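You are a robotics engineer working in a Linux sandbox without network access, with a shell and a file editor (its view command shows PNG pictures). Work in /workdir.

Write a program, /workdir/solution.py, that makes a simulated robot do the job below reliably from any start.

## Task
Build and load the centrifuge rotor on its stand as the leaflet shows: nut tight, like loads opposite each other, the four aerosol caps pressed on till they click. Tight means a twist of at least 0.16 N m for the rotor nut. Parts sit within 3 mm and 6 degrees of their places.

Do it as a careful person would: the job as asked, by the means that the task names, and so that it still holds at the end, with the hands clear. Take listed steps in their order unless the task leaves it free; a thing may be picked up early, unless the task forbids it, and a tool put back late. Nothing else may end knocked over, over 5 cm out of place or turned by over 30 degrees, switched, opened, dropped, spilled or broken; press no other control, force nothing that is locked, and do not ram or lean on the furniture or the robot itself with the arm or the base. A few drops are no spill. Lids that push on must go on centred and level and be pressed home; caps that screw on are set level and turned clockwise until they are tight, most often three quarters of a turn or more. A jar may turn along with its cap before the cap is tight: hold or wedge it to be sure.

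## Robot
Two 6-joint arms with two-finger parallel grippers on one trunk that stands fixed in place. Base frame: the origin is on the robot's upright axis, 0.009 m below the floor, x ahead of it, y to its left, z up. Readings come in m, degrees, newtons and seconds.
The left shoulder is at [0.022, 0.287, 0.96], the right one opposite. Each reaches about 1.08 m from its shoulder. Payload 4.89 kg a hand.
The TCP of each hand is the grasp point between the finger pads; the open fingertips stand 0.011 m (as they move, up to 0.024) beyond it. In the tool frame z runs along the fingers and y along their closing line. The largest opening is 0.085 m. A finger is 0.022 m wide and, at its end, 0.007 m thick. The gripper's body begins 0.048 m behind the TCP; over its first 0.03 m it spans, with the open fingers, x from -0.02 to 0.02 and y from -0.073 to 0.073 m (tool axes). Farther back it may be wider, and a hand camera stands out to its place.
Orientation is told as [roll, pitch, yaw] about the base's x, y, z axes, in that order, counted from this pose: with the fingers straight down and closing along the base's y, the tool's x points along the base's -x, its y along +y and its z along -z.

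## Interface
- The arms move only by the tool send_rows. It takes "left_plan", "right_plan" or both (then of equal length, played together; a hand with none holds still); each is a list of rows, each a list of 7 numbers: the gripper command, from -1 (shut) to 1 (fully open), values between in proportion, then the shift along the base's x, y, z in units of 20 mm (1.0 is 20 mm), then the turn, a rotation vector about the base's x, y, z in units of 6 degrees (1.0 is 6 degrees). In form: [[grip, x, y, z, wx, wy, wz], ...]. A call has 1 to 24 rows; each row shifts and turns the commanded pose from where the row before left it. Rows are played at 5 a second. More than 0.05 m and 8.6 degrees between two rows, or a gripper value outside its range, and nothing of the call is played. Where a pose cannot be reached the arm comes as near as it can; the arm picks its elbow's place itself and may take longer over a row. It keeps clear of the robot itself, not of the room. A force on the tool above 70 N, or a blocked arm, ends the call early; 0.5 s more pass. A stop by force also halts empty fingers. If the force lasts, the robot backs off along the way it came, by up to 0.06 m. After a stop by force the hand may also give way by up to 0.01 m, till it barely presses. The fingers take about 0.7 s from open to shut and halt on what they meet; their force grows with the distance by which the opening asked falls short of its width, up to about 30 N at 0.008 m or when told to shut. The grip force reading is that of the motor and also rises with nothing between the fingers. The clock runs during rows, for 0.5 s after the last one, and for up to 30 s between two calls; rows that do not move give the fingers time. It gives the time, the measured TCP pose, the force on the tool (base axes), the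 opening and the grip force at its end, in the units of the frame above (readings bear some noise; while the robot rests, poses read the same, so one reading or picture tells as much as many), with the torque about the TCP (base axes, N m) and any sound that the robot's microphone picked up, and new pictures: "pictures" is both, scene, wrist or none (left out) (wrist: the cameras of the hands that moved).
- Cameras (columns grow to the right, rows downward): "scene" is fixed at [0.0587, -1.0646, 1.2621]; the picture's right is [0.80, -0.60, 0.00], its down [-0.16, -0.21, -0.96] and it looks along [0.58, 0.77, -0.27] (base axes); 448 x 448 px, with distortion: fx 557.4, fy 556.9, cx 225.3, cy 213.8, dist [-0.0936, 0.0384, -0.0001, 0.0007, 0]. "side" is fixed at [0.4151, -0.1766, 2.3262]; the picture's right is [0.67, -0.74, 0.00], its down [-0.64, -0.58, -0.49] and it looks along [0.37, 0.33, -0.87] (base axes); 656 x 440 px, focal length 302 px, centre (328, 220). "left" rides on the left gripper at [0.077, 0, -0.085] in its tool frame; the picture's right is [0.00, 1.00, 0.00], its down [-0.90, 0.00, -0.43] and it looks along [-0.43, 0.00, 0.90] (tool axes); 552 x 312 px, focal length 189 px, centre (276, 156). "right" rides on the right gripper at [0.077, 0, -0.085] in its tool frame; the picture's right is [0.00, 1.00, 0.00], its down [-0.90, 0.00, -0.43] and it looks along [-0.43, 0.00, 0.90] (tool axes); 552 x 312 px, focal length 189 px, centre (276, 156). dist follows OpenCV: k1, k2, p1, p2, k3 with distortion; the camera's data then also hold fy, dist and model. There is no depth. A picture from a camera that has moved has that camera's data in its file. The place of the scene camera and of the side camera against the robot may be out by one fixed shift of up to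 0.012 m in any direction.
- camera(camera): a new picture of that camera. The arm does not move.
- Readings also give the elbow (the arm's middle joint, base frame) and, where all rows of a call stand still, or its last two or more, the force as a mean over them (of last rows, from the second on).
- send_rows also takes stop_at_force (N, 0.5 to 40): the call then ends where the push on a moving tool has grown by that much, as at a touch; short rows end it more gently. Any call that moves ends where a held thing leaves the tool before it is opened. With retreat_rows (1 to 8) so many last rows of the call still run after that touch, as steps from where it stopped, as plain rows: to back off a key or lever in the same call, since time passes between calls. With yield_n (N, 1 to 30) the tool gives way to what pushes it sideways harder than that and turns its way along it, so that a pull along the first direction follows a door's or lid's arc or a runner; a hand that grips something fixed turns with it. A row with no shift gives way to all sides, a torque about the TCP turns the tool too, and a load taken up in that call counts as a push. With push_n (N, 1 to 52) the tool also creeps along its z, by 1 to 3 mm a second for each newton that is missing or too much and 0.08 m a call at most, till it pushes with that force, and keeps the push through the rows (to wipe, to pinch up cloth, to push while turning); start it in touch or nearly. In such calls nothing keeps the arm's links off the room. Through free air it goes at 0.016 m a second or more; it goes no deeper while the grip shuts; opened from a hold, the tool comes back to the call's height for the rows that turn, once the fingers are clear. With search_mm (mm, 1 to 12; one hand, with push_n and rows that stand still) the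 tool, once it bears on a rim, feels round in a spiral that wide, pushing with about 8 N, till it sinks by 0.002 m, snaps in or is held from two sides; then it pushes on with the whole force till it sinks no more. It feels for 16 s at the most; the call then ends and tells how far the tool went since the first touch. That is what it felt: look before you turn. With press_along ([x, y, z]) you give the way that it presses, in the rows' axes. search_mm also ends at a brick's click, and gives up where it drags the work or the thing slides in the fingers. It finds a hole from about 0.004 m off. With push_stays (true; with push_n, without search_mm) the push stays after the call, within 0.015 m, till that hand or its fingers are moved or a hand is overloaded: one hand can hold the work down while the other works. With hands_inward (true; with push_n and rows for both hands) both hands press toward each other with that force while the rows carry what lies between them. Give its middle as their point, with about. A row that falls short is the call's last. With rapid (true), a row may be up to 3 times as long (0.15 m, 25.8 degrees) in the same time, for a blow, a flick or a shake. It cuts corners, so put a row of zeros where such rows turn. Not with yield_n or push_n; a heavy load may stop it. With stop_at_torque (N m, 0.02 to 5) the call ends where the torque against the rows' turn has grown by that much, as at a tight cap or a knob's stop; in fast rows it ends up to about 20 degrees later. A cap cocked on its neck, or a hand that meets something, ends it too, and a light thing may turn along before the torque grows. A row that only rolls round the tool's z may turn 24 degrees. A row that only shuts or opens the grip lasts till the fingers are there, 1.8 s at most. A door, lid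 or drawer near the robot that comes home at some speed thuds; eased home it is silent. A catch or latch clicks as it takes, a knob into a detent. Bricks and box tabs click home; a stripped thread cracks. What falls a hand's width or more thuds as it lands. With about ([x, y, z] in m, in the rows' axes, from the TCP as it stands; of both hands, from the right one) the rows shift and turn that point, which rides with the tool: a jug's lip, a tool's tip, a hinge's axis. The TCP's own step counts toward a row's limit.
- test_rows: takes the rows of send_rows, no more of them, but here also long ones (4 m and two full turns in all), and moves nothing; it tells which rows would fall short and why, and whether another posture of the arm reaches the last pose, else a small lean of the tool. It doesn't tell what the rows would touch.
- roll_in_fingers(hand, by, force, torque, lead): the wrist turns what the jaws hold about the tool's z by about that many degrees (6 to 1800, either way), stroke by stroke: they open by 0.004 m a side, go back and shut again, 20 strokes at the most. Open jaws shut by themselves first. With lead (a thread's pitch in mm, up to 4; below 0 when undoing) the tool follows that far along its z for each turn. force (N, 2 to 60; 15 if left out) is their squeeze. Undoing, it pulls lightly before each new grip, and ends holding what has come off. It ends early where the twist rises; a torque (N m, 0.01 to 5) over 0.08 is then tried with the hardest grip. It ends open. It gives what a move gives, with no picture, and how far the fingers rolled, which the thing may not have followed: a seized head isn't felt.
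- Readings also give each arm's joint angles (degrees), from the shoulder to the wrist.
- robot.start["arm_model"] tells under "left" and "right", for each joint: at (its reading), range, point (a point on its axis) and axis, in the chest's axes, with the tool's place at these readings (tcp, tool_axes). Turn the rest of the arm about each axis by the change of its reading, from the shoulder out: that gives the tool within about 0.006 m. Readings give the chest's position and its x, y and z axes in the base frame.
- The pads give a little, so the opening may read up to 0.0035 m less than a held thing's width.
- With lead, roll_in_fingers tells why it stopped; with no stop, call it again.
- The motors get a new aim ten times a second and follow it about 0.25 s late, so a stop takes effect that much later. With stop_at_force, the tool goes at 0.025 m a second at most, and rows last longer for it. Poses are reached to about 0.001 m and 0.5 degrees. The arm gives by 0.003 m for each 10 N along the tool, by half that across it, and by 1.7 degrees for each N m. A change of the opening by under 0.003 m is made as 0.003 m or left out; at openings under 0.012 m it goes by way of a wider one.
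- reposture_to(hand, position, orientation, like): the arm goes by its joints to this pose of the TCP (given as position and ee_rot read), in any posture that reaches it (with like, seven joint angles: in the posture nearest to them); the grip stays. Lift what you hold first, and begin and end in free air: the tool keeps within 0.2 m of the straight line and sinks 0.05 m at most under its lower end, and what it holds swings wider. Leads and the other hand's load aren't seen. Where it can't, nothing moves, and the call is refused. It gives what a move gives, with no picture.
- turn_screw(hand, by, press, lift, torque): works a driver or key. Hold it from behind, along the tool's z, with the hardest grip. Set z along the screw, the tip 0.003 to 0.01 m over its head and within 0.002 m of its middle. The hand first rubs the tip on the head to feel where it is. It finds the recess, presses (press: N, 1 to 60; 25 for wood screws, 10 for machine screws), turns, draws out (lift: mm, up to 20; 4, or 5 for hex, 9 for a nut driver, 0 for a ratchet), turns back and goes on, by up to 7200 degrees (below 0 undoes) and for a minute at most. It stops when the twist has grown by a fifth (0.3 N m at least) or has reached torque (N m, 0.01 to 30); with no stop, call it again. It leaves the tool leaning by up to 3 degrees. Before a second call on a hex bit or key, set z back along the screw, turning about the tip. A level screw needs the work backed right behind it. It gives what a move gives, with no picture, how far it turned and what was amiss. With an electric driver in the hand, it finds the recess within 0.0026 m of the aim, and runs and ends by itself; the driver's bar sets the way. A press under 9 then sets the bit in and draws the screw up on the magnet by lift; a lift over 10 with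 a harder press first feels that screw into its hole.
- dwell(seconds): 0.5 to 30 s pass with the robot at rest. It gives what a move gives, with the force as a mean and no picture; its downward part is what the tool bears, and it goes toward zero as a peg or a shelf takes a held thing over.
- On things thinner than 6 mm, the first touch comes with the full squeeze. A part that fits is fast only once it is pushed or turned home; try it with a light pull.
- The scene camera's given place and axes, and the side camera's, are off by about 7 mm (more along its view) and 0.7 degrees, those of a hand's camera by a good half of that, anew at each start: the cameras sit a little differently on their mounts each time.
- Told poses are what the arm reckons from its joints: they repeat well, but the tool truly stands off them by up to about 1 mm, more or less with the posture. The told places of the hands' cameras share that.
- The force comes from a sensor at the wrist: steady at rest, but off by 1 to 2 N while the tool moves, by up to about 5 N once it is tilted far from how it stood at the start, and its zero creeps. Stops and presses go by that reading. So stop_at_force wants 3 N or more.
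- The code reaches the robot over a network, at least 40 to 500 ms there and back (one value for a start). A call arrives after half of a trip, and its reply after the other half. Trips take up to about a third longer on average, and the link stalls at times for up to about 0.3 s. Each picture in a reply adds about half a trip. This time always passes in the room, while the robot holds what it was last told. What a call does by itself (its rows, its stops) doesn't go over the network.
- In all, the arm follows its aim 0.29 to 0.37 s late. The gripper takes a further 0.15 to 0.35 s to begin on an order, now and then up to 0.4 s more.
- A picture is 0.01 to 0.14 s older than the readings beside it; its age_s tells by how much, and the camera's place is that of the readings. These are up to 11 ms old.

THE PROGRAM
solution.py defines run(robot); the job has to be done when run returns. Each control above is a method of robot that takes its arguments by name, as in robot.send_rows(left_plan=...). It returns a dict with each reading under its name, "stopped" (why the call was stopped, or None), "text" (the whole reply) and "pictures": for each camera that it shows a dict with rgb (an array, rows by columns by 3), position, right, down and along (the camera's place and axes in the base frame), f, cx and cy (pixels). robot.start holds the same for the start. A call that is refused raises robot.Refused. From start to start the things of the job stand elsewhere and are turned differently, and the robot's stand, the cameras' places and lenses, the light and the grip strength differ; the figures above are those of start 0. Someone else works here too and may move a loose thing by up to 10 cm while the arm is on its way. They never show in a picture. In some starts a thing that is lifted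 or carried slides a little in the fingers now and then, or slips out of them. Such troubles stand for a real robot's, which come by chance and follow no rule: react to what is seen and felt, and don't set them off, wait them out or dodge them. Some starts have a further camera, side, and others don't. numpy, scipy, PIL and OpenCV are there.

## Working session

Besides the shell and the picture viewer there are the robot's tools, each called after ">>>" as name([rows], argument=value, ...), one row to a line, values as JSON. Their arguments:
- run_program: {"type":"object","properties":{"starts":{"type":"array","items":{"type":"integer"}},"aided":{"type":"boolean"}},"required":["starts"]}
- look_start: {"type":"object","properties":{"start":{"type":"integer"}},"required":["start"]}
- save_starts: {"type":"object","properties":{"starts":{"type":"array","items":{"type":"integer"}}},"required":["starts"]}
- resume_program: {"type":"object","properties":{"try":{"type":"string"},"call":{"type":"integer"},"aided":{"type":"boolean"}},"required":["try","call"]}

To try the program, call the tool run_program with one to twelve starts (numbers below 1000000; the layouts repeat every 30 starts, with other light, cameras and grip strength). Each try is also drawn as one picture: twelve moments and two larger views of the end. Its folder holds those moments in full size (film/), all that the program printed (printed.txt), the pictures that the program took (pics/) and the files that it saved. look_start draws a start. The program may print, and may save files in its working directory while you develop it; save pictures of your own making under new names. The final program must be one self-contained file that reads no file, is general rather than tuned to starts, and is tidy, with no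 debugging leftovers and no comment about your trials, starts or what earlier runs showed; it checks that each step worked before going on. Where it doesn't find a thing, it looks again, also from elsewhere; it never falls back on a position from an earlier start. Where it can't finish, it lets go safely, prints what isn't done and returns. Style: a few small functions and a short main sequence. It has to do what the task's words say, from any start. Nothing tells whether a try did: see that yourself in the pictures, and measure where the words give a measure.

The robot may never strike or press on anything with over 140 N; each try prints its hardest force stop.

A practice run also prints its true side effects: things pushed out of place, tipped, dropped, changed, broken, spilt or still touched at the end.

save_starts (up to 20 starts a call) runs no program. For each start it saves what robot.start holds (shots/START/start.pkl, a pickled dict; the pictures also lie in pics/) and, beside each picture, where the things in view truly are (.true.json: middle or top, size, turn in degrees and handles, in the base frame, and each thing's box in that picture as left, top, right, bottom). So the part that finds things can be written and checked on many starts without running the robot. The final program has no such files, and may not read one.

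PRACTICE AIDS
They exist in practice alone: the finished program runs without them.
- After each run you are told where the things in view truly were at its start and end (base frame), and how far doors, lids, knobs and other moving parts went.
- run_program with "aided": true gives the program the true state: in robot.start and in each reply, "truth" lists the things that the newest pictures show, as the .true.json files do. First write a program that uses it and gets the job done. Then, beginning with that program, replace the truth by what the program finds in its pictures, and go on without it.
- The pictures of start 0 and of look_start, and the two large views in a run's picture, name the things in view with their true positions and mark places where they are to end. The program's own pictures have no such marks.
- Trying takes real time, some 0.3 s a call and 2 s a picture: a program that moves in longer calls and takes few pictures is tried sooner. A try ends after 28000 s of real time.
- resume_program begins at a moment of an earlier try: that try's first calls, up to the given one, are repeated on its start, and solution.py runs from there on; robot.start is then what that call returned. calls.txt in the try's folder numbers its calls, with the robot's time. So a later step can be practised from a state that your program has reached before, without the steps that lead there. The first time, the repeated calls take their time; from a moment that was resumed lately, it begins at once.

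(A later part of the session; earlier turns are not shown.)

```bash
cd /workdir/dev && cat src/1_*.py src/2_*.py src/3_*.py
```

```text
"""Builds and loads a swing-out centrifuge rotor.

The hand cameras find each part by fitting its edge model to their pictures. A small planner picks
hand, grasp and path, and sets a part down in between where one grasp won't do. Places are 4 x 4
poses in the bench frame: the base frame, raised so that the bench top is at z = 0.
"""
from collections import Counter, namedtuple
from copy import copy
from functools import cached_property, lru_cache
from itertools import product

import cv2
import numpy as np
from numpy.linalg import inv, norm
from scipy.spatial.transform import Rotation

X, Y, Z = np.eye(3)
MM = 0.001


# ---------------------------------------------------------------- geometry

def shift(p):
    T = np.eye(4)
    T[:3, 3] = p
    return T


def nudge(x):
    """Pose from a shift and a rotation vector."""
    T = shift(x[:3])
    T[:3, :3] = cv2.Rodrigues(np.array(x[3:6], float))[0]
    return T


def turn(axis, degrees):
    return nudge([0, 0, 0, *(axis * np.radians(degrees))])


def gap(A, B):
    """Shift and rotation vector (degrees) that take pose A to pose B."""
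    return B[:3, 3] - A[:3, 3], Rotation.from_matrix(B[:3, :3] @ A[:3, :3].T).as_rotvec(degrees=True)


def apply(T, points):
    return points @ T[:3, :3].T + T[:3, 3]


def apply_each(poses, points):
    return points @ poses[:, :3, :3].transpose(0, 2, 1) + poses[:, None, :3, 3]


def unit(v):
    return v / (norm(v, axis=-1, keepdims=True) + 1e-12)


def dot(a, b):
    return (a * b).sum(-1)


def grid(*axes):
    return np.stack(np.meshgrid(*axes, indexing="ij"), -1).reshape(-1, len(axes)).astype(float)


class Prism:
    """Convex prism (given in mm) as edge samples and bounding planes; without a top, a drawn line."""

    def __init__(self, outline, foot, top=None, at=np.eye(4)):
        a = np.c_[outline, np.zeros(len(outline))] * MM
        b, up = np.roll(a, -1, 0), np.tile(Z, (len(a), 1))
        side, low = unit(np.cross(b - a, Z)), foot * MM * Z
        self.solid = top is not None
        edges = [(a + low, b + low, up, up, True)]
        if self.solid:
            high = top * MM * Z
            edges = [(a + low, b + low, side, -up, True), (a + high, b + high, side, up, True),
                     (a + low, a + high, side, np.roll(side, 1, 0), len(a) < 9)]
            normals = np.r_[side, [Z, -Z]] @ at[:3, :3].T
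            self.planes = np.c_[normals, np.r_[dot(side, a), high[2], -low[2]] + normals @ at[:3, 3]]
        rows = [(p + t * (q - p), unit(q - p), m, n, np.full(3, sharp))
                for *ends, sharp in edges for p, q, m, n in zip(*ends)
                for t in np.linspace(0, 1, 2 * int(norm(q - p) / 0.002 + 1) + 1)[1::2]]
        self.samples = np.array(rows)
        self.samples[:, :4] = self.samples[:, :4] @ at[:3, :3].T
        self.samples[:, 0] += at[:3, 3]


def box(size_x, size_y, foot, top=None, x=0.0, y=0.0, **kw):
    corners = np.array([[-1, -1], [1, -1], [1, 1], [-1, 1]])
    return Prism(corners * [size_x / 2, size_y / 2] + [x, y], foot, top, **kw)


def disc(diameter, foot, top=None, y=0.0, **kw):
    n = 4 * round(3 + diameter / 12)
    t = np.arange(n) * 2 * np.pi / n
    radius = diameter / 2 / np.cos(np.pi / n) ** 0.7
    return Prism(radius * np.c_[np.cos(t), np.sin(t)] + [0, y], foot, top, **kw)


class Shape:
    """Union of prisms."""

    def __init__(self, *prisms):
        planes = [p.planes for p in prisms if p.solid]
        self.planes = np.concatenate(planes).astype(np.float32)
        self.firsts = np.cumsum([0] + [len(p) for p in planes[:-1]])
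        samples = np.random.default_rng(0).permutation(np.concatenate([p.samples for p in prisms]))
        p, _, m, n, sharp = samples.transpose(1, 0, 2)
        filled = sum(self.distance(p + 2e-4 * d) < -1e-5 for d in (m + n, m - n, n - m))
        real = np.where(sharp[:, 0] > 0, filled % 2 == 0, filled == 0)
        self.points, self.tangents, self.face_a, self.face_b, sharp = samples[real].transpose(1, 0, 2)
        self.sharp = sharp[:, 0] > 0
        self.centre = (p.min(0) + p.max(0)) / 2
        self.radius = norm(p - self.centre, axis=1).max()

    def heights(self, points):
        return points.astype(np.float32) @ self.planes[:, :3].T - self.planes[:, 3]

    def distance(self, points):
        return np.maximum.reduceat(self.heights(points), self.firsts, -1).min(-1)

    def hides(self, points, eye):
        """For each point, whether the shape lies between it and the eye."""
        ray = unit(points - eye)
        hidden = norm(self.centre - eye - ray * (ray @ (self.centre - eye))[:, None], axis=1) < self.radius
        if hidden.any():
            a, b = self.heights(points[hidden]) + 2e-4, self.heights(eye) + 2e-4
            t = a / np.where(a == b, 1e-9, a - b)
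            enter = np.maximum.reduceat(np.where(a >= b, t, 0), self.firsts, 1)
            leave = np.minimum.reduceat(np.where(a < b, t, 1), self.firsts, 1)
            hidden[hidden] = (enter < leave).any(1)
        return hidden

    def facing(self, eye):
        """Indices of the samples on edges and outlines that are turned to the eye."""
        a, b = dot(eye - self.points, self.face_a) > 0, dot(eye - self.points, self.face_b) > 0
        return np.flatnonzero(np.where(self.sharp, a | b, a ^ b))


# ---------------------------------------------------------------- the parts

class Kind:
    """A sort of part. Its frame has z up through its middle, with the origin at its foot.

    folds: order of its symmetry about z (0: round); paint: half widths and height range (mm) of the
    piece that has its colour; widths: across x and y where it is gripped; depth: how far below its
    top the fingers reach; short: how far above its seat the fingers have to let it go.
    """

    def __init__(self, name, shape, colour, paint, folds, widths=(), depth=0, short=0, foot=0):
        self.name, self.shape, self.colour, self.folds = name, shape, colour, folds
        self.widths, self.depth, self.short = np.array(widths) * MM, depth * MM, short * MM
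        self.height = 2 * shape.centre[2]
        x, y, low, high = np.array(paint) * MM
        self.paint = grid([-x, 0, x], [-y, 0, y], [low, (low + high) / 2, high])
        self.span = 0.007 + 0.6 * y
        self.upright = shift(foot * MM * Z)

    def resting(self, R):
        """The pose in which it lies on the bench when turned by R, its middle over the origin."""
        middle = apply(R, self.shape.centre)
        return shift([-middle[0], -middle[1], -apply(R, self.shape.points)[:, 2].min()]) @ R

    @cached_property
    def rests(self):
        """The ways it can lie, the usual one first."""
        if self in (STAND, CROSS):
            return [self.upright]
        flat, edge, over = (self.resting(R) for R in (turn(Y, 90), turn(X, 90), turn(Y, 180)))
        if self in TUBES:
            return [self.upright, self.resting(turn(Y, 89))]
        if self is NUT:
            return [self.upright, flat]
        return [flat, self.upright, edge] if self is CAP else [self.upright, flat, edge, over]


def cross_shape():
    outlines = ([(34.7, 0), (67.5, 0), (67.5, 18.4), (64.7, 22), (34.7, 22)],
                [(67.5, 0), (76.6, 0), (76.6, 11), (67.5, 11)],
                [(76.6, 0), (87.8, 0), (87.8, 22), (79.4, 22), (76.6, 18.4)])
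    prongs = [Prism(outline, -3.7, 3.7, at=turn(Z, angle) @ shift(side * MM * Y) @ turn(X, 90))
              for angle, side, outline in product((0, 90, 180, 270), (-31, 31), outlines)]
    return Shape(disc(33.7, 22, 46), disc(8.2, 46), box(69.4, 69.4, 0, 22), *prongs)


def adapter_kind(colour, bore, places):
    shape = Shape(box(28.7, 44.7, 2.7, 83), box(22, 38, 0, 2.7), *(disc(bore, 83, y=y) for y in places))
    return Kind(colour + " adapter", shape, colour, (11, 19, 8, 70), 2, (28.7, 44.7), depth=18, short=7.5)


def tube_kind(colour, body, head, neck, length):
    shape = Shape(disc(head, neck, length), disc(body, body / 3, neck), disc(body / 2, 0, body / 3))
    paint = (head / 4, head / 4, neck + 4, length - 3)
    return Kind(colour + " tube", shape, colour, paint, 0, (head, head), depth=20, foot=4)


PIVOT = shift(52.3 * MM * Z)
SPINDLE = box(14, 14, 50, 63.2), disc(7.8, 63.2, 109.5)
DRIVE = Kind("drive", Shape(*SPINDLE), "grey", (0, 0, 0, 0), 4)
STAND = Kind("stand", Shape(disc(214.7, 0, 11), disc(200, 11, 13.4), disc(34, 13.4, 50), *SPINDLE),
             "grey", (62, 62, 11, 13), 4)
CROSS = Kind("cross", cross_shape(), "black", (27, 27, 8, 20), 4, (35, 35), depth=20)
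NUT = Kind("nut", Shape(disc(20, 0, 4), disc(32.5, 4, 20), disc(21.7, 20), disc(8, 20)), "blue", (9, 9, 6, 18), 0,
           (33, 33), depth=16, short=7.5)
BUCKET = Kind("bucket", Shape(box(35.3, 51.2, 0, 74), box(30.5, 46.8, 74), box(41.6, 58, 62.5, 66.4),
                              disc(8, -34.8, 34.8, at=PIVOT @ turn(X, 90))),
              "dark", (13, 20, 20, 72), 2, (41.6, 58), depth=16, short=3.5)
YELLOW_ADAPTER, RED_ADAPTER = ADAPTERS = adapter_kind("yellow", 13.9, (-11.5, 11.5)), adapter_kind("red", 17, (0,))
YELLOW_TUBE, RED_TUBE = TUBES = tube_kind("yellow", 13.3, 16.3, 65.5, 84), tube_kind("red", 16.4, 19.3, 89.4, 109)
CAP = Kind("cap", Shape(box(42.1, 58, 0, 69)), "clear", (14, 22, 8, 61), 2, (42, 58), depth=28)
RACK = Kind("rack", Shape(box(250, 34, 0, 40)), "grey", (0, 0, 0, 0), 2)
STOCK = {STAND: 1, CROSS: 1, YELLOW_ADAPTER: 2, RED_ADAPTER: 2, RED_TUBE: 2, YELLOW_TUBE: 4, NUT: 1, BUCKET: 4, CAP: 4}


class Part:
    """A thing and where it is; it moves along with its holder, a hand or another part."""

    def __init__(self, kind, T, holder=None):
        self.kind, self.shape, self.holder = kind, kind.shape, holder
        self.T = T

    @property
    def T(self):
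        return self.holder.T @ self.local if self.holder else self.local

    @T.setter
    def T(self, T):
        self.local = inv(self.holder.T) @ T if self.holder else T

    @property
    def middle(self):
        return apply(self.T, self.shape.centre)

    def pass_to(self, holder):
        T, self.holder = self.T, holder
        self.T = T


def fingertip(opening):
    """How far beyond the TCP the fingers end."""
    return -0.031 + 0.055 * np.sqrt(1 - ((opening / 2 - 0.0052) / 0.057) ** 2)


@lru_cache(None)
def gripper_shape(opening_mm):
    """What of the gripper may block its camera's view, in the tool frame."""
    tip, half = fingertip(opening_mm * MM) / MM, opening_mm / 2
    finger = [(half, tip - 45), (half + 20, tip - 45), (half + 16, tip - 14), (half + 9, tip + 1), (half, tip + 1)]
    links = [(10, -100), (60, -100), (half + 32, tip - 46), (half + 4, tip - 44), (10, -62)]
    return Shape(box(42, 80, -140, -47), *(Prism(outline, -width, width, at=turn(Z, side) @ turn(X, 90))
                                           for outline, width in ((finger, 12), (links, 20)) for side in (90, -90)))


# ---------------------------------------------------------------- pictures

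class View:
    """A hand camera's picture, with its edge and colour maps."""

    def __init__(self, arm, picture):
        self.arm, self.rgb = arm, picture["rgb"]
        self.f, self.centre = picture["f"], np.array([picture["cx"], picture["cy"]]) - 0.5
        self.told = shift(picture["position"])
        self.told[:3, :3] = Rotation.from_matrix(np.c_[picture["right"], picture["down"], picture["along"]]).as_matrix()
        self.gripper, self.tool = gripper_shape(round(arm.opening / MM)), arm.told

    @property
    def T(self):
        return shift(-self.arm.origin) @ self.told @ self.arm.mount

    def carried_along(self):
        """The same picture as if taken from where the hand is now: true to what the hand holds."""
        view = copy(self)
        view.told, view.unblocked = self.arm.told @ inv(self.tool) @ self.told, np.ones(self.rgb.shape[:2], bool)
        return view

    def as_then(self, things):
        """The things, with the one in the hand where it was when the picture was taken."""
        tool = shift(-self.arm.origin) @ self.tool
        return [Part(t.kind, tool @ t.local) if t.holder is self.arm else t for t in things]

    def project(self, points, T=np.eye(4)):
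        q = apply(inv(self.T) @ T, points)
        return self.f * q[..., :2] / np.maximum(q[..., 2:], 1e-3) + self.centre

    def inside(self, uv):
        return ((uv > 3) & (uv < np.array(self.rgb.shape[1::-1]) - 4)).all(-1)

    def pixels(self, uv):
        uv = np.clip(uv + 0.5, 0, np.array(self.rgb.shape[1::-1]) - 1).astype(int)
        return uv[..., 1], uv[..., 0]

    def shows(self, points, things=()):
        """Which points are in the picture and hidden neither by the gripper nor by the things."""
        uv, eye = self.project(points), self.T[:3, 3]
        seen = self.inside(uv) & self.unblocked[self.pixels(uv)]
        for thing in things:
            back = inv(thing.T)
            seen[seen] = ~thing.shape.hides(apply(back, points[seen]), apply(back, eye))
        return seen

    def covered(self, things):
        """The pixels that the things take up."""
        mask = np.zeros(self.rgb.shape[:2], np.uint8)
        for thing in things:
            uv = self.project(thing.shape.points, thing.T)
            if self.inside(uv).any() and abs(uv).max() < 3000:
                cv2.fillConvexPoly(mask, cv2.convexHull(np.round(uv).astype(np.int32)), 1)
        return cv2.dilate(mask, np.ones((5, 5))) > 0

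    @cached_property
    def unblocked(self):
        rows, columns = self.rgb.shape[:2]
        vu = grid(np.arange(1, rows, 3), np.arange(1, columns, 3))
        camera = inv(self.tool) @ self.told @ self.arm.mount
        ends = apply(camera, np.c_[(vu[:, ::-1] - self.centre) / self.f, np.ones(len(vu))])
        hidden = self.gripper.hides(ends, camera[:3, 3]).reshape(len(range(1, rows, 3)), -1)
        return cv2.resize(hidden.astype(np.float32), (columns, rows)) < 0.2

    @cached_property
    def lab(self):
        return cv2.GaussianBlur(cv2.cvtColor(self.rgb.astype(np.float32) / 255, cv2.COLOR_RGB2Lab), (0, 0), 0.6)

    @cached_property
    def slopes(self):
        """For twelve directions, how clearly an edge runs across them at or next to each pixel."""
        gx, gy = (cv2.Sobel(self.lab, -1, *order, scale=1 / 8) for order in ((1, 0), (0, 1)))
        xx, xy, yy = (cv2.GaussianBlur(dot(a, b), (0, 0), 0.6) for a, b in ((gx, gx), (gx, gy), (gy, gy)))
        power, maps = xx + yy + 1e-6, []
        strength = power / (power + 1.5 + 0.5 * cv2.GaussianBlur(power, (0, 0), 3))
        for t in np.arange(12) * np.pi / 12:
            c, s = float(np.cos(t)), float(np.sin(t))
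            aligned = (c * c * xx + 2 * c * s * xy + s * s * yy) / power
            maps.append(cv2.GaussianBlur(255 * strength * cv2.pow(aligned, 6), (0, 0), 0.8).astype(np.uint8))
        return np.array(maps)

    @cached_property
    def tint(self):
        """Logarithm of each colour channel over that of the white bench."""
        image = np.log(cv2.GaussianBlur(self.rgb.astype(np.float32), (0, 0), 1) + 8)
        spots = grid(np.arange(0.62, 1.1, 0.012), np.arange(-0.45, 0.45, 0.012), [0])
        bench = image[self.pixels(self.project(spots[self.shows(spots)]))]
        bench = bench if len(bench) > 20 else image[::8, ::8].reshape(-1, 3)
        return image - np.median(bench[bench.min(1) >= np.median(bench.min(1))], 0)

    @cached_property
    def colours(self):
        r, g, b = self.tint.transpose(2, 0, 1)
        blue = ((b - r > 0.42) & (b - g > 0.24)).astype(np.uint8)
        for contour in cv2.findContours(blue, cv2.RETR_EXTERNAL, cv2.CHAIN_APPROX_SIMPLE)[0]:
            cv2.fillConvexPoly(blue, cv2.convexHull(contour), 1)
        grey = (g < -0.14) & (abs(b - r) < 0.22 - 0.1 * g)
        return {"red": (r - g > 0.45) & (g - b < 0.5 * (r - g)), "yellow": (g - b > 0.35) & (r - g < 0.4) & (r > g),
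                "blue": blue > 0, "clear": (b - r > 0.12) & (b - r < 0.7) & (b - g > 0.04),
                "black": (g < -0.7) & (abs(g - r) < 0.25), "grey": grey & (g > -0.8), "dark": grey * np.minimum(-g, 1)}

    def nearest_edges(self, uv, normals, reach):
        """Offset along each normal to the likeliest edge, and how clear (0 to 1) that edge is."""
        s = np.arange(-np.ceil(reach) - 1.5, np.ceil(reach) + 1.6, 0.5)
        line = (uv[:, None] + s[:, None] * normals[:, None]).astype(np.float32)
        along = (normals[:, None, ::-1] * [1, -1]).astype(np.float32)
        profile = sum(cv2.remap(self.lab, line + k * along, None, cv2.INTER_CUBIC, borderMode=cv2.BORDER_REPLICATE)
                      for k in (-1, 0, 1)) / 3
        g, s = norm(profile[:, 2:] - profile[:, :-2], axis=2), s[2:-2]
        peaks = g[:, 1:-1] * ((g[:, 1:-1] >= g[:, :-2]) & (g[:, 1:-1] > g[:, 2:]))
        i, k = np.arange(len(uv)), (np.sqrt(peaks) * np.exp(-(s / reach) ** 2)).argmax(1)
        a, b, c = g[i, k], g[i, k + 1], g[i, k + 2]
        offset = s[k] + np.clip((a - c) / (a - 2 * b + c - 1e-6), -1, 1) / 4
        return offset, peaks[i, k] ** 2 / (peaks[i, k] ** 2 + 4)


class Outline:
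    """The edge samples of a part that a view should show."""

    def __init__(self, view, part, things=(), most=400):
        self.view, self.part = view, part
        shape, eye = part.shape, apply(inv(part.T), view.T[:3, 3])
        i = shape.facing(eye)[:most]
        i = i[~shape.hides(shape.points[i], eye)]
        seen = view.shows(apply(part.T, shape.points[i]), [t for t in things if t is not part])
        self.points, self.tangents = shape.points[i[seen]], shape.tangents[i[seen]]
        self.share = seen.sum() / max(len(seen), 1)
        self.weight = self.share / max(norm(eye - shape.centre), 0.2) ** 2

    def trace(self):
        """Places in the picture and the normals there."""
        uv, ahead = self.view.project(np.array([self.points, self.points + 1e-4 * self.tangents]), self.part.T)
        return uv, unit(ahead - uv)[:, ::-1] * [1, -1]

    def likeness(self, offsets):
        """How well it lies on edges after each of these shifts, in the picture or in space."""
        uv, normals = self.trace()
        bins = np.round(np.arctan2(normals[:, 1], normals[:, 0]) * 12 / np.pi).astype(int) % 12
        if offsets.shape[1] == 2:
            moved = uv + offsets[:, None]
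        else:
            moved = self.view.project(apply(self.part.T, self.points) + offsets[:, None])
        return self.view.slopes[(bins, *self.view.pixels(moved))].mean(1) / 255

    def match(self, reach):
        """Pairs the samples with edges; over a long reach, by sliding the whole outline."""
        uv, self.normals = self.trace()
        if reach > 6:
            offsets = grid(*[np.arange(-reach, reach + 1)] * 2)
            scores = self.likeness(offsets) * (1 - 0.1 * dot(offsets, offsets) / reach ** 2)
            self.targets, self.clarity = uv + offsets[scores.argmax()], np.full(len(uv), scores.max() ** 2)
        else:
            offset, self.clarity = self.view.nearest_edges(uv, self.normals, reach)
            self.targets = uv + offset[:, None] * self.normals

    def misses(self):
        return dot(self.view.project(self.points, self.part.T) - self.targets, self.normals)

    def support(self):
        """The share of it that lies right on an edge."""
        self.match(1.5)
        return np.mean(self.clarity * (abs(self.misses()) < 0.8))


def outlines(views, parts, things=(), most=400):
    every = (Outline(view, part, things, most) for view in views for part in parts
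             if view.inside(view.project(part.shape.points[:40], part.T)).sum() > 4)
    return [o for o in every if o.share > 0.15 and len(o.points) > 8]


def fit(lines, place, spread, reaches):
    """Adjusts the numbers that place() takes, each zero give or take its spread, till the outlines lie on edges."""
    spread = np.asarray(spread, float)
    x, free = np.zeros(len(spread)), np.eye(len(spread))[spread > 0]

    def misses(x):
        place(x * spread)
        return np.concatenate([o.misses() for o in lines])

    for reach in reaches if lines else ():
        for o in lines:
            o.match(reach)
        trust = np.concatenate([o.clarity * min(1, 80 * o.share / len(o.points)) for o in lines])
        r, step = misses(x), np.zeros(len(free))
        J = np.array([misses(x + 1e-3 * e) - r for e in free]).T / 1e-3
        for width in np.array([2, 1.4, 1, 1, 1]) * 0.3 * reach:
            w = trust / (1 + ((r + J @ step) / width) ** 2) ** 2
            step = -np.linalg.solve(J.T @ (J * w[:, None]) + np.eye(len(free)), J.T @ (w * r) + free @ x)
        x = x + step @ free
        place(x * spread)


def refine(part, lines, frame, spread, reaches=(4, 3, 2, 1.5)):
    """Fits a part's pose; the spread is for shifts along and turns about the axes of the frame."""
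    before = inv(frame) @ part.T

    def place(x):
        part.T = frame @ nudge(x) @ before

    fit(lines, place, spread, reaches)


def support(lines):
    return np.average([o.support() for o in lines], weights=[o.weight for o in lines]) if lines else 0.0
```

```bash
cd /workdir/dev && cat src/4_*.py src/5_*.py src/6_*.py
```

```text
# ---------------------------------------------------------------- finding the parts

SLIDING = (0.01, 0.01, 0, 0, 0, 0.2)
BENCH_X, BENCH_Y = np.arange(0.5, 1.2, 0.005), np.arange(-0.65, 0.7, 0.005)
FOUND, SURE = 0.42, 0.6


def colour_share(views, kind, T, things=()):
    """How much of the part's painted piece shows its colour."""
    points, hits = apply(T, kind.paint), []
    for view in views:
        hits.extend(view.colours[kind.colour][view.pixels(view.project(points[view.shows(points, things)]))])
    return np.count_nonzero(hits) / max(len(hits), 1)


def colour_spots(views, kind, rest, count, things=()):
    """Places over the bench, other than the things', at which the views agree on the kind's colour."""
    alike = [t for t in things if kind.colour in (t.kind.colour, "grey", "dark")]
    paint = apply(rest, kind.paint)
    cells = grid(BENCH_X, BENCH_Y, [paint[:, 2].min(), paint[:, 2].max()])
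    votes, voters = np.zeros(len(cells)), np.full(len(cells), 0.3)
    for view in views:
        weight = view.shows(cells) * np.minimum(1, 0.12 / dot(cells - view.T[:3, 3], cells - view.T[:3, 3]))
        pixels = view.pixels(view.project(cells))
        free = ~view.covered(alike)[pixels]
        votes += weight * free * view.colours[kind.colour][pixels]
        voters += weight * np.where(free, 1, 0.4)
    share = (votes / voters).reshape(len(BENCH_X), len(BENCH_Y), 2).prod(2)
    size = max(1.0, np.ptp(paint[:, :2], axis=0).mean() / 0.015)
    score = cv2.GaussianBlur(share, (0, 0), size) - 0.8 * cv2.GaussianBlur(share, (0, 0), size + 3)
    spots = []
    while len(spots) < count and score.max() > 0.03:
        i, j = np.unravel_index(score.argmax(), score.shape)
        spots.append(np.array([BENCH_X[i], BENCH_Y[j], paint[:, 2].mean()]))
        distance = np.hypot(BENCH_X[:, None] - BENCH_X[i], BENCH_Y - BENCH_Y[j])
        score *= np.interp(distance / kind.span, [1.3, 1.4, 3], [0, 0.6, 1])
    return spots


def turned_poses(kind, rest, spot):
    """The part in each of its distinct turns about the upright, with its painted piece at the spot."""
    standing = abs(rest[2, 2]) > 0.9
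    span = (360 / kind.folds if kind.folds else 1) if standing else 180 if kind is CAP else 360
    centred = shift(-apply(rest, kind.paint).mean(0) * [1, 1, 0]) @ rest
    step = 4 if kind is CROSS or kind in TUBES else 10
    return [shift(spot * [1, 1, 0]) @ turn(Z, yaw) @ centred for yaw in np.arange(0, span, step)]


def best_views(views, spot, things, count):
    probes = spot + grid([-0.02, 0.02], [-0.02, 0.02], [-0.005, 0.02])
    worth = [view.shows(probes, things).mean() ** 2 / norm(view.T[:3, 3] - spot) for view in views]
    return [views[i] for i in np.argsort(worth)[::-1][:count] if worth[i] > 0.3 * max(worth)]


def match_at(views, kind, rest, spot, things):
    """The pose near the spot in which the kind fits the pictures best, and a score for it."""
    views = best_views(views, spot, things, 4)
    moves = grid(*[np.arange(-kind.span, kind.span, 0.002)] * 2, [0])
    best, part = 0.0, Part(kind, rest)
    for T in turned_poses(kind, rest, spot):
        lines = outlines(views[:3], [Part(kind, T)], most=400 if kind is CROSS else 90)
        scores = sum(o.share * o.likeness(o.view.project(spot + moves) - o.view.project(spot)) for o in lines)
        scores = scores / (0.3 + sum(o.share for o in lines))
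        if np.max(scores) > best:
            best, part.T = scores.max(), shift(moves[scores.argmax()]) @ T
    if not best:
        return 0.0, part
    refine(part, outlines(views, [part], things), shift(part.middle), SLIDING, (7, 4, 3, 2, 1.5))
    return presence(views, part, things), part


def presence(views, part, things):
    """How surely (0 to 1) the views show the part at its place."""
    others = [t for t in things if t is not part]
    return support(outlines(views, [part], others)) * min(1, 1.4 * colour_share(views, part.kind, part.T, others))


def overlaps(part, things):
    inner = apply(part.T, part.kind.paint)
    return any(t.kind is not RACK and t.shape.distance(apply(inv(t.T), inner)).min() < 0 for t in things)


def find(views, kind, rests, things, count, tries):
    """Up to so many parts of this kind that the views show besides the known things."""
    found, doubtful = [], []
    places = [(rank, rest, spot) for rest in rests
              for rank, spot in enumerate(colour_spots(views, kind, rest, tries, things))]
    for _, rest, spot in sorted(places, key=lambda place: place[0]):
        if len(found) < count and all(p.shape.distance(apply(inv(p.T), spot)) > 0.005 for p in found):
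            score, part = match_at(views, kind, rest, spot, things + found)
            note("match", kind.name, round(score, 2), part.middle)  #DEV
            if score > SURE and not overlaps(part, things + found):
                found.append(part)
            elif score > FOUND:
                doubtful.append((score, part))
    for _, part in sorted(doubtful, key=lambda match: -match[0]):
        if len(found) < count and not overlaps(part, things + found):
            found.append(part)
    return found


def mouth_evidence(views, cap, things):
    """Above zero if the cap is open at its foot: that end shows one blue wall less than the other."""
    ends = []
    for z in (0, CAP.height):
        face = apply(cap.T, grid(np.linspace(-0.013, 0.013, 5), np.linspace(-0.02, 0.02, 7), [z]))
        total = weight = 1e-9
        for view in views:
            ray = face - view.T[:3, 3]
            behind = face - ray * np.clip(face[:, 2] / np.minimum(ray[:, 2], -0.01), -1, 0)[:, None]
            seen = view.shows(behind, [t for t in things if t is not cap])
            if seen.sum() > 8:
                r, _, b = view.tint[view.pixels(view.project(face[seen]))].T
                size = seen.sum() * (abs(ray[17] @ cap.T[:3, 2]) / dot(ray[17], ray[17])) ** 2
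                total, weight = total + size * np.median(b - r), weight + size
        ends.append(total / weight)
    note("mouth", np.array(ends))  #DEV
    return ends[1] - ends[0]


def flip(cap):
    cap.T = cap.T @ shift(CAP.height * Z) @ turn(Y, 180)


def rough_match(views, kind, spot):
    """The kind's turn at a spot, from views that don't quite agree with each other yet."""
    offsets = grid(*[np.arange(-12, 13, 1.5)] * 2)
    views = best_views(views, spot, (), 4)
    return max((Part(kind, T) for T in turned_poses(kind, kind.upright, spot)),
               key=lambda part: sum(o.share * o.likeness(offsets).max()
                                    for o in outlines(views, [part], most=400 if kind is CROSS else 90)))


def calibrate(arms, views, parts, reaches):
    """Fits the cameras' mounts and the bench's height, along with the parts that show them."""
    mounts, origins, poses = [a.mount for a in arms], [a.origin for a in arms], [p.T for p in parts]

    def place(x):
        for arm, mount, origin, change in zip(arms, mounts, origins, x[1:19].reshape(2, 9)):
            arm.mount, arm.origin = mount @ nudge(change), origin + change[6:] + x[0] * Z
        for part, T, (dx, dy, yaw) in zip(parts, poses, x[19:].reshape(-1, 3)):
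            part.T = T @ nudge([dx, dy, 0, 0, 0, yaw])

    lines = [o for o in outlines(views, parts, parts, most=250) if o.share > 0.5 and o.weight > 3]
    spread = [0.01] + 2 * (3 * [0.005] + 3 * [0.01] + 3 * [2e-4]) + len(parts) * [0.01, 0.01, 0.1]
    fit(lines, place, spread, reaches)
    return support(lines)


# ---------------------------------------------------------------- the arms

DOWN = turn(Y, 180)
UPPER_ARM, FOREARM, WRIST_ASIDE, WRIST_LINK, HAND = 0.425, 0.392, 0.134, 0.1, 0.242
LOWEST, HIGHEST = np.array([-80, -40, 14, -50, 22, -170]), np.array([80, 100, 150, 260, 158, 170])


class Trouble(Exception):
    """A step didn't work."""


class Arm:
    def __init__(self, robot, name):
        self.robot, self.name = robot, name
        self.mirror = np.array([1, 1 if name == "left" else -1, 1])
        self.foot = np.add(robot.start["arm_model"][name]["point"][0], robot.start["chest position"])
        self.mount, self.origin = np.eye(4), np.array([0, 0, 0.74])
        self.read(robot.start)
        self.aim, self.arrivals, self.wanted = self.told, 1, self.opening

    def read(self, reply):
        self.reply, self.opening = reply, reply[self.name + "_opening"]
        self.force, self.moment = np.array(reply[self.name + "_force"]), np.array(reply[self.name + "_moment"])
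        self.told = shift(reply[self.name + "_position"])
        self.told[:3, :3] = Rotation.from_euler("xyz", reply[self.name + "_ee_rot"], degrees=True).as_matrix()
        self.told = self.told @ DOWN

    @property
    def T(self):
        return shift(-self.origin) @ self.told

    @property
    def shoulder(self):
        return self.foot - self.origin

    @np.errstate(invalid="ignore")
    def joints(self, poses):
        """Joint angles for tool poses, elbow up; NaN where out of reach."""
        x, z = poses[:, :3, 0] * self.mirror, poses[:, :3, 2] * self.mirror
        wrist = (poses[:, :3, 3] - self.shoulder) * self.mirror - HAND * z
        heading = np.arctan2(wrist[:, 1], wrist[:, 0]) + np.arcsin(WRIST_ASIDE / norm(wrist[:, :2], axis=1))
        out = np.c_[np.cos(heading), np.sin(heading), 0 * heading]
        across = np.cross(Z, out)
        link = unit(np.cross(z, across))
        far, high = dot(wrist - WRIST_LINK * link, out), (wrist - WRIST_LINK * link)[:, 2]
        elbow = np.arccos((far ** 2 + high ** 2 - UPPER_ARM ** 2 - FOREARM ** 2) / (2 * UPPER_ARM * FOREARM))
        lean = np.arctan2(far, high) - np.arctan2(FOREARM * np.sin(elbow), UPPER_ARM + FOREARM * np.cos(elbow))
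        pitch = lean + elbow + np.arctan2(link[:, 2], dot(link, out))
        roll = np.arctan2(dot(np.cross(link, x), z), -dot(link, x))
        q = np.degrees(np.c_[-heading, lean, elbow, pitch, np.arccos(-dot(z, across)), roll])
        q[~((q > LOWEST) & (q < HIGHEST)).all(1)] = np.nan
        return q

    def reaches(self, poses):
        return ~np.isnan(self.joints(np.reshape(poses, (-1, 4, 4)))[:, 0])

    def links(self, q):
        """Tool poses for joint angles, and for each some points along the wrist and forearm."""
        swing, lean, elbow, pitch, yaw, roll = np.radians(q).T[..., None]
        out, across = np.cos(swing) * X - np.sin(swing) * Y, np.sin(swing) * X + np.cos(swing) * Y

        def towards(angle):
            return np.sin(angle) * out + np.cos(angle) * Z

        link, forearm = towards(lean + elbow - pitch + np.pi / 2), towards(lean + elbow)
        corner = UPPER_ARM * towards(lean) + FOREARM * forearm - WRIST_ASIDE * across
        z = -np.cos(yaw) * across + np.sin(yaw) * np.cross(across, link)
        x = -np.cos(roll) * link + np.sin(roll) * np.cross(z, link)
        points = [corner + d * link for d in (-0.025, 0.04)] + [corner + d * across for d in (0.06, 0.15)]
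        points += [corner + 0.127 * across - d * forearm for d in (0, 0.07, 0.14, 0.21)]
        poses = np.tile(np.eye(4), (len(q), 1, 1))
        x, z = x * self.mirror, z * self.mirror
        tcp = (corner + WRIST_LINK * link) * self.mirror + HAND * z + self.shoulder
        poses[:, :3] = np.stack([x, np.cross(z, x), z, tcp], 2)
        return poses, np.stack(points, 1) * self.mirror + self.shoulder

    def send(self, steps, **options):
        """Plays steps (shift, turn in degrees) and keeps track of the commanded pose. True if all were played."""
        grip = min(1, self.wanted / 0.0425 - 1)
        rows = [[float(v) for v in (grip, *(move / 0.02), *(spin / 6))] for move, spin in steps]
        self.read(self.robot.send_rows(**{self.name + "_plan": rows}, **options))
        for move, spin in steps:
            self.move_aim(move, spin)
        move, spin = gap(self.aim, self.told)
        astray = self.reply["stopped"] or "push_n" in options or norm(move) > 0.003
        self.arrivals = 0 if astray else min(self.arrivals + 1, 5)
        self.move_aim(move / max(self.arrivals, 1), spin / max(self.arrivals, 1))
        return not self.reply["stopped"]

    def move_aim(self, move, spin):
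        place = self.aim[:3, 3]
        self.aim = nudge([*(place + move), *np.radians(spin)]) @ shift(-place) @ self.aim

    def follow(self, poses, pace=0.04, **options):
        """Goes through the poses in straight lines. False if something stopped the arm."""
        steps, last = [], shift(-self.origin) @ self.aim
        for pose in poses:
            move, spin = gap(last, pose)
            count = int(max(norm(move) / pace, norm(spin) / 8.4)) + 1
            steps, last = steps + count * [(move / count, spin / count)], pose
        return all(self.send(steps[i:i + 24], **options) for i in range(0, len(steps), 24))

    def stay(self, rows=1, **options):
        return self.send(rows * [(np.zeros(3), np.zeros(3))], **options)

    def look(self):
        return View(self, self.robot.camera(camera=self.name)["pictures"][self.name])


# ---------------------------------------------------------------- planning

HOVER = 0.085
FINGER_PLAY = 0.011
Grasp = namedtuple("Grasp", "T width tilt")
Move = namedtuple("Move", "arm part grasp start goal final")


def raised(T, height):
    return shift(height * Z) @ T


@lru_cache(None)
def hand_balls(opening):
    """Centres (tool frame) and radii of balls that enclose the hand, with a margin."""
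    tip, half = fingertip(opening) / MM, opening / 2 / MM
    one_side = [(grid([-11, -4, 4, 11], [half, half + 7.5], tip - np.array([0, 6, 12, 20, 30])), 0.8),
                (grid([-7, 7], [half + 10], tip - np.array([22, 32])), 6),
                (grid([-12, 0, 12], [half + 7, half + 18], [tip - 45]), 10),
                (grid([-12, 12], [half / 2 + 10, half / 2 + 26, half / 2 + 39], [tip / 2 - 52]), 12),
                (grid([-11, 11], [8, 25, 42, 58], [-58, -78]), 13)]
    body = [(grid([0], [0], [-108, -140, -175]), 44), (grid([0], [0], [-215, -262]), 56),
            (grid([82], [0], [-96]), 27), (grid([-42], [0], [-96]), 24)]
    groups = body + one_side + [(centres * [1, -1, 1], radius) for centres, radius in one_side]
    return np.concatenate([c for c, _ in groups]) * MM, np.concatenate([np.full(len(c), r) for c, r in groups]) * MM


def room_around(centres, radii, things):
    """For rows of balls, how far (up to 3 cm) each row stays from the bench and the things."""
    room = np.minimum(centres[..., 2] - radii, 0.03)
    for thing in things:
        offset = centres - thing.middle
        near = dot(offset, offset) < (thing.shape.radius + radii + 0.03) ** 2
        if near.any():
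            distance = thing.shape.distance(apply(inv(thing.T), centres[near]))
            room[near] = np.minimum(room[near], distance - np.broadcast_to(radii, near.shape)[near])
    return room.min(1)


def clearance(arm, poses, opening, things, held=None):
    """For each tool pose, how clear arm, hand and load are; -1 where out of reach."""
    q, room = arm.joints(poses), np.full(len(poses), -1.0)
    centres, radii = hand_balls(round(opening, 4))
    if held:
        load = apply(held.local, held.shape.points[:120])
        centres, radii = np.r_[centres, load], np.r_[radii, np.zeros(len(load))]
    reached = np.flatnonzero(~np.isnan(q[:, 0]))
    for i in (reached[k:k + 100] for k in range(0, len(reached), 100)):
        wrist = arm.links(q[i])[1]
        room[i] = room_around(np.concatenate([apply_each(poses[i], centres), wrist], 1),
                              np.r_[radii, np.full(wrist.shape[1], 0.06)], things)
    return room


@lru_cache(None)
def grasps(kind):
    """Tool poses in the part's frame, at its top, middle and foot and with every lean about the closing line."""
    found = []
    yaws = range(0, 90, 15) if kind is CROSS else (0, 90) if kind.folds else (0,)
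    for yaw, tilt in product(yaws, range(-170, 181, 10)):
        width = kind.widths[int(yaw == 0)]
        corner = 0.011 * (abs(np.cos(np.radians(tilt))) + abs(np.sin(np.radians(tilt))))
        holds = [(kind.height - kind.depth + corner, 0)] if abs(tilt) <= 70 else []
        if kind is not CROSS and abs(tilt) >= 40 and tilt % 20 == 0:
            holds += [(kind.height - 0.011 if kind in (BUCKET, *TUBES) else kind.height / 2, 0.005)]
        for height, back in holds:
            T = shift(height * Z) @ turn(Z, yaw) @ turn(Y, -tilt) @ DOWN
            found.append(Grasp(T @ shift((0.011 - back - fingertip(width)) * Z), width, tilt))
    return found


def symmetries(kind):
    return np.array([turn(Z, angle) for angle in range(0, 360, 360 // (kind.folds or 24))])


def hold_costs(arms, kind, poses, things):
    """For each pose of a part, arm and grasp: how awkward it is, and under which of the part's symmetries."""
    every = grasps(kind)
    tools = np.array(poses)[:, None, None] @ symmetries(kind) @ np.array([g.T for g in every])[:, None]
    widths = np.broadcast_to(np.array([g.width for g in every])[:, None], tools.shape[:3])
    lean = np.degrees(np.arccos(np.clip(-tools[..., 2, 2], -1, 1)))
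    level = (lean < 62) & (abs(tools[..., 2, 1]) < 0.3)
    costs = np.full((len(arms), *lean.shape), np.inf)
    for (cost, arm), width in product(zip(costs, arms), set(kind.widths)):
        able = level & (widths == width)
        able[able] = arm.reaches(raised(tools[able], HOVER))
        room, q = clearance(arm, tools[able], width + FINGER_PLAY, things), arm.joints(tools[able])
        strain = (lean[able] / 50) ** 2 + (q[:, 5] / 170) ** 6 + (16 / q[:, 2]) ** 2 + abs(q[:, 5]) / 600
        cost[able] = np.where(room > 0, strain + 0.001 / (abs(room) + 0.001), np.inf)
    return costs.min(3).transpose(1, 0, 2), costs.argmin(3).transpose(1, 0, 2)


def free_spots(bench, kind, things):
    """Roomy places among those the parts came from, handy for one arm, the other, and both."""
    cells = grid(BENCH_X[::3], BENCH_Y[::3], [0.01])
    cells = cells[[cv2.pointPolygonTest(bench.area, (x, y), True) > 0.01 for x, y, _ in cells]]
    room = np.min([t.shape.distance(apply(inv(t.T), cells)) for t in things], 0)
    fits = room > kind.shape.radius + 0.008
    cells, room = cells[fits], np.minimum(room[fits], 0.11)
    stretch = [np.maximum(norm((cells - arm.shoulder)[:, :2], axis=1) - 0.78, 0) for arm in bench.arms]
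    aside = 0.1 * norm(cells - bench.stand.middle, axis=1)
    best = {np.argmax(room - s - aside) for s in (*stretch, sum(stretch))} if len(cells) else ()
    return [cells[i] * [1, 1, 0] for i in best]


def plan_move(bench, part, goal, detours):
    """The cost of getting a part to its goal, and the first move: straight there, or to a place in between."""
    kind, things = part.kind, bench.others(part)
    poses = [part.T, raised(goal, kind.short)]
    if detours:
        rests = kind.rests[1:] if kind in TUBES else kind.rests[:3]
        poses += [shift(spot) @ turn(Z, yaw) @ rest for spot in free_spots(bench, kind, things) for rest in rests
                  for yaw in range(0, 360 if rest[2, 2] < 0.5 else 360 // (kind.folds or 360), 30)]
    costs, turns = hold_costs(bench.arms, kind, poses, things)
    flat = costs.reshape(len(poses), -1)
    legs = np.array([(row + flat).min(1) for row in flat]) + 3
    onward = np.where(np.arange(len(poses)) == 1, 0, np.inf)
    for _ in range(3):
        onward = np.minimum(onward, (legs + onward).min(1))
    total = legs[0] + onward
    stop = 1 + total[1:].argmin()
    a, g = np.unravel_index((costs[0] + costs[stop]).argmin(), costs.shape[1:])
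    start, end = (poses[i] @ symmetries(kind)[turns[i, a, g]] for i in (0, stop))
    return total[stop], Move(bench.arms[a], part, grasps(kind)[g], start, end, stop == 1)


def best_move(bench, parts, goal):
    for detours, worst in ((False, 7), (True, np.inf)):
        cost, move = min((plan_move(bench, part, goal, detours) for part in parts), key=lambda plan: plan[0])
        if cost < worst:
            note("plan", move.part.kind.name, cost, move.arm.name, move.grasp[1:], move.start[:3, 3], move.goal[:3, 3], move.final)  #DEV
            return move
    raise Trouble(f"no grasp gets a {parts[0].kind.name} to its place")


def lifted(arm, T, height):
    """The pose raised to a height, and drawn in as far as the arm needs to reach it."""
    inward = unit((arm.shoulder - T[:3, 3]) * [1, 1, 0])
    tries = np.array([shift(d * inward) @ raised(T, max(height - T[2, 3], 0)) for d in np.arange(0, 0.2, 0.004)])
    return tries[arm.reaches(tries).argmax()]


def sweep(arm, A, B):
    """Poses from A to B with the joints turning evenly, one for each row."""
    qa, qb = arm.joints(np.array([A, B]))
    fine = arm.links(np.linspace(qa, qb, 9))[0]
    size = max(max(norm(move) / 0.038, norm(spin) / 8) for move, spin in map(gap, fine, fine[1:]))
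    return arm.links(np.linspace(qa, qb, int(np.ceil(8 * size - 0.02)) + 1))[0][1:]


def route(arm, start, goal, opening, things, held=None):
    """The lowest way from start to goal that keeps well clear of the things."""
    start, end = lifted(arm, start, 0), lifted(arm, goal, 0)
    if not arm.reaches([start, end]).all():
        raise Trouble("a pose is out of reach")
    ends = clearance(arm, np.array([start, end]), opening, things, held)
    best, shortfall = None, 0.012
    for height in np.arange(min(start[2, 3], end[2, 3]), 0.42, 0.03):
        corners = [start, lifted(arm, start, height), lifted(arm, end, height), end]
        if arm.reaches(corners).all():
            way = np.concatenate([[start]] + [sweep(arm, A, B) for A, B in zip(corners, corners[1:])])
            q = arm.joints(way)
            dense = arm.links(np.concatenate([q[:-1] + t * np.diff(q, axis=0) for t in (0.33, 0.67)] + [q]))[0]
            wanted = np.min([room + 0.15 * norm(dense[:, :3, 3] - T[:3, 3], axis=1) - 0.002
                             for room, T in zip(ends, (start, end))] + [np.full(len(dense), 0.018)], 0)
            room = clearance(arm, dense, opening, things, held)
            missing = (wanted - room).max() if room.min() > min(0, ends.min() - 0.001) else np.inf
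            if missing < shortfall:
                best, shortfall = [*way[1:-1], goal], missing
            if shortfall <= 0:
                break
    if best is None:
        raise Trouble("there is no clear way for the arm")
    return best


def camera_pose(point, distance, elevation, azimuth, row=110):
    """The tool pose from which its camera sees the point in the given row of the picture."""
    slant = 25.5 + np.degrees(np.arctan((row - 156) / 189))
    sight = shift(point) @ turn(Z, azimuth) @ turn(Y, elevation - 90) @ shift(distance * Z)
    return sight @ turn(Y, slant) @ DOWN @ shift([-0.077, 0, 0.085])
```

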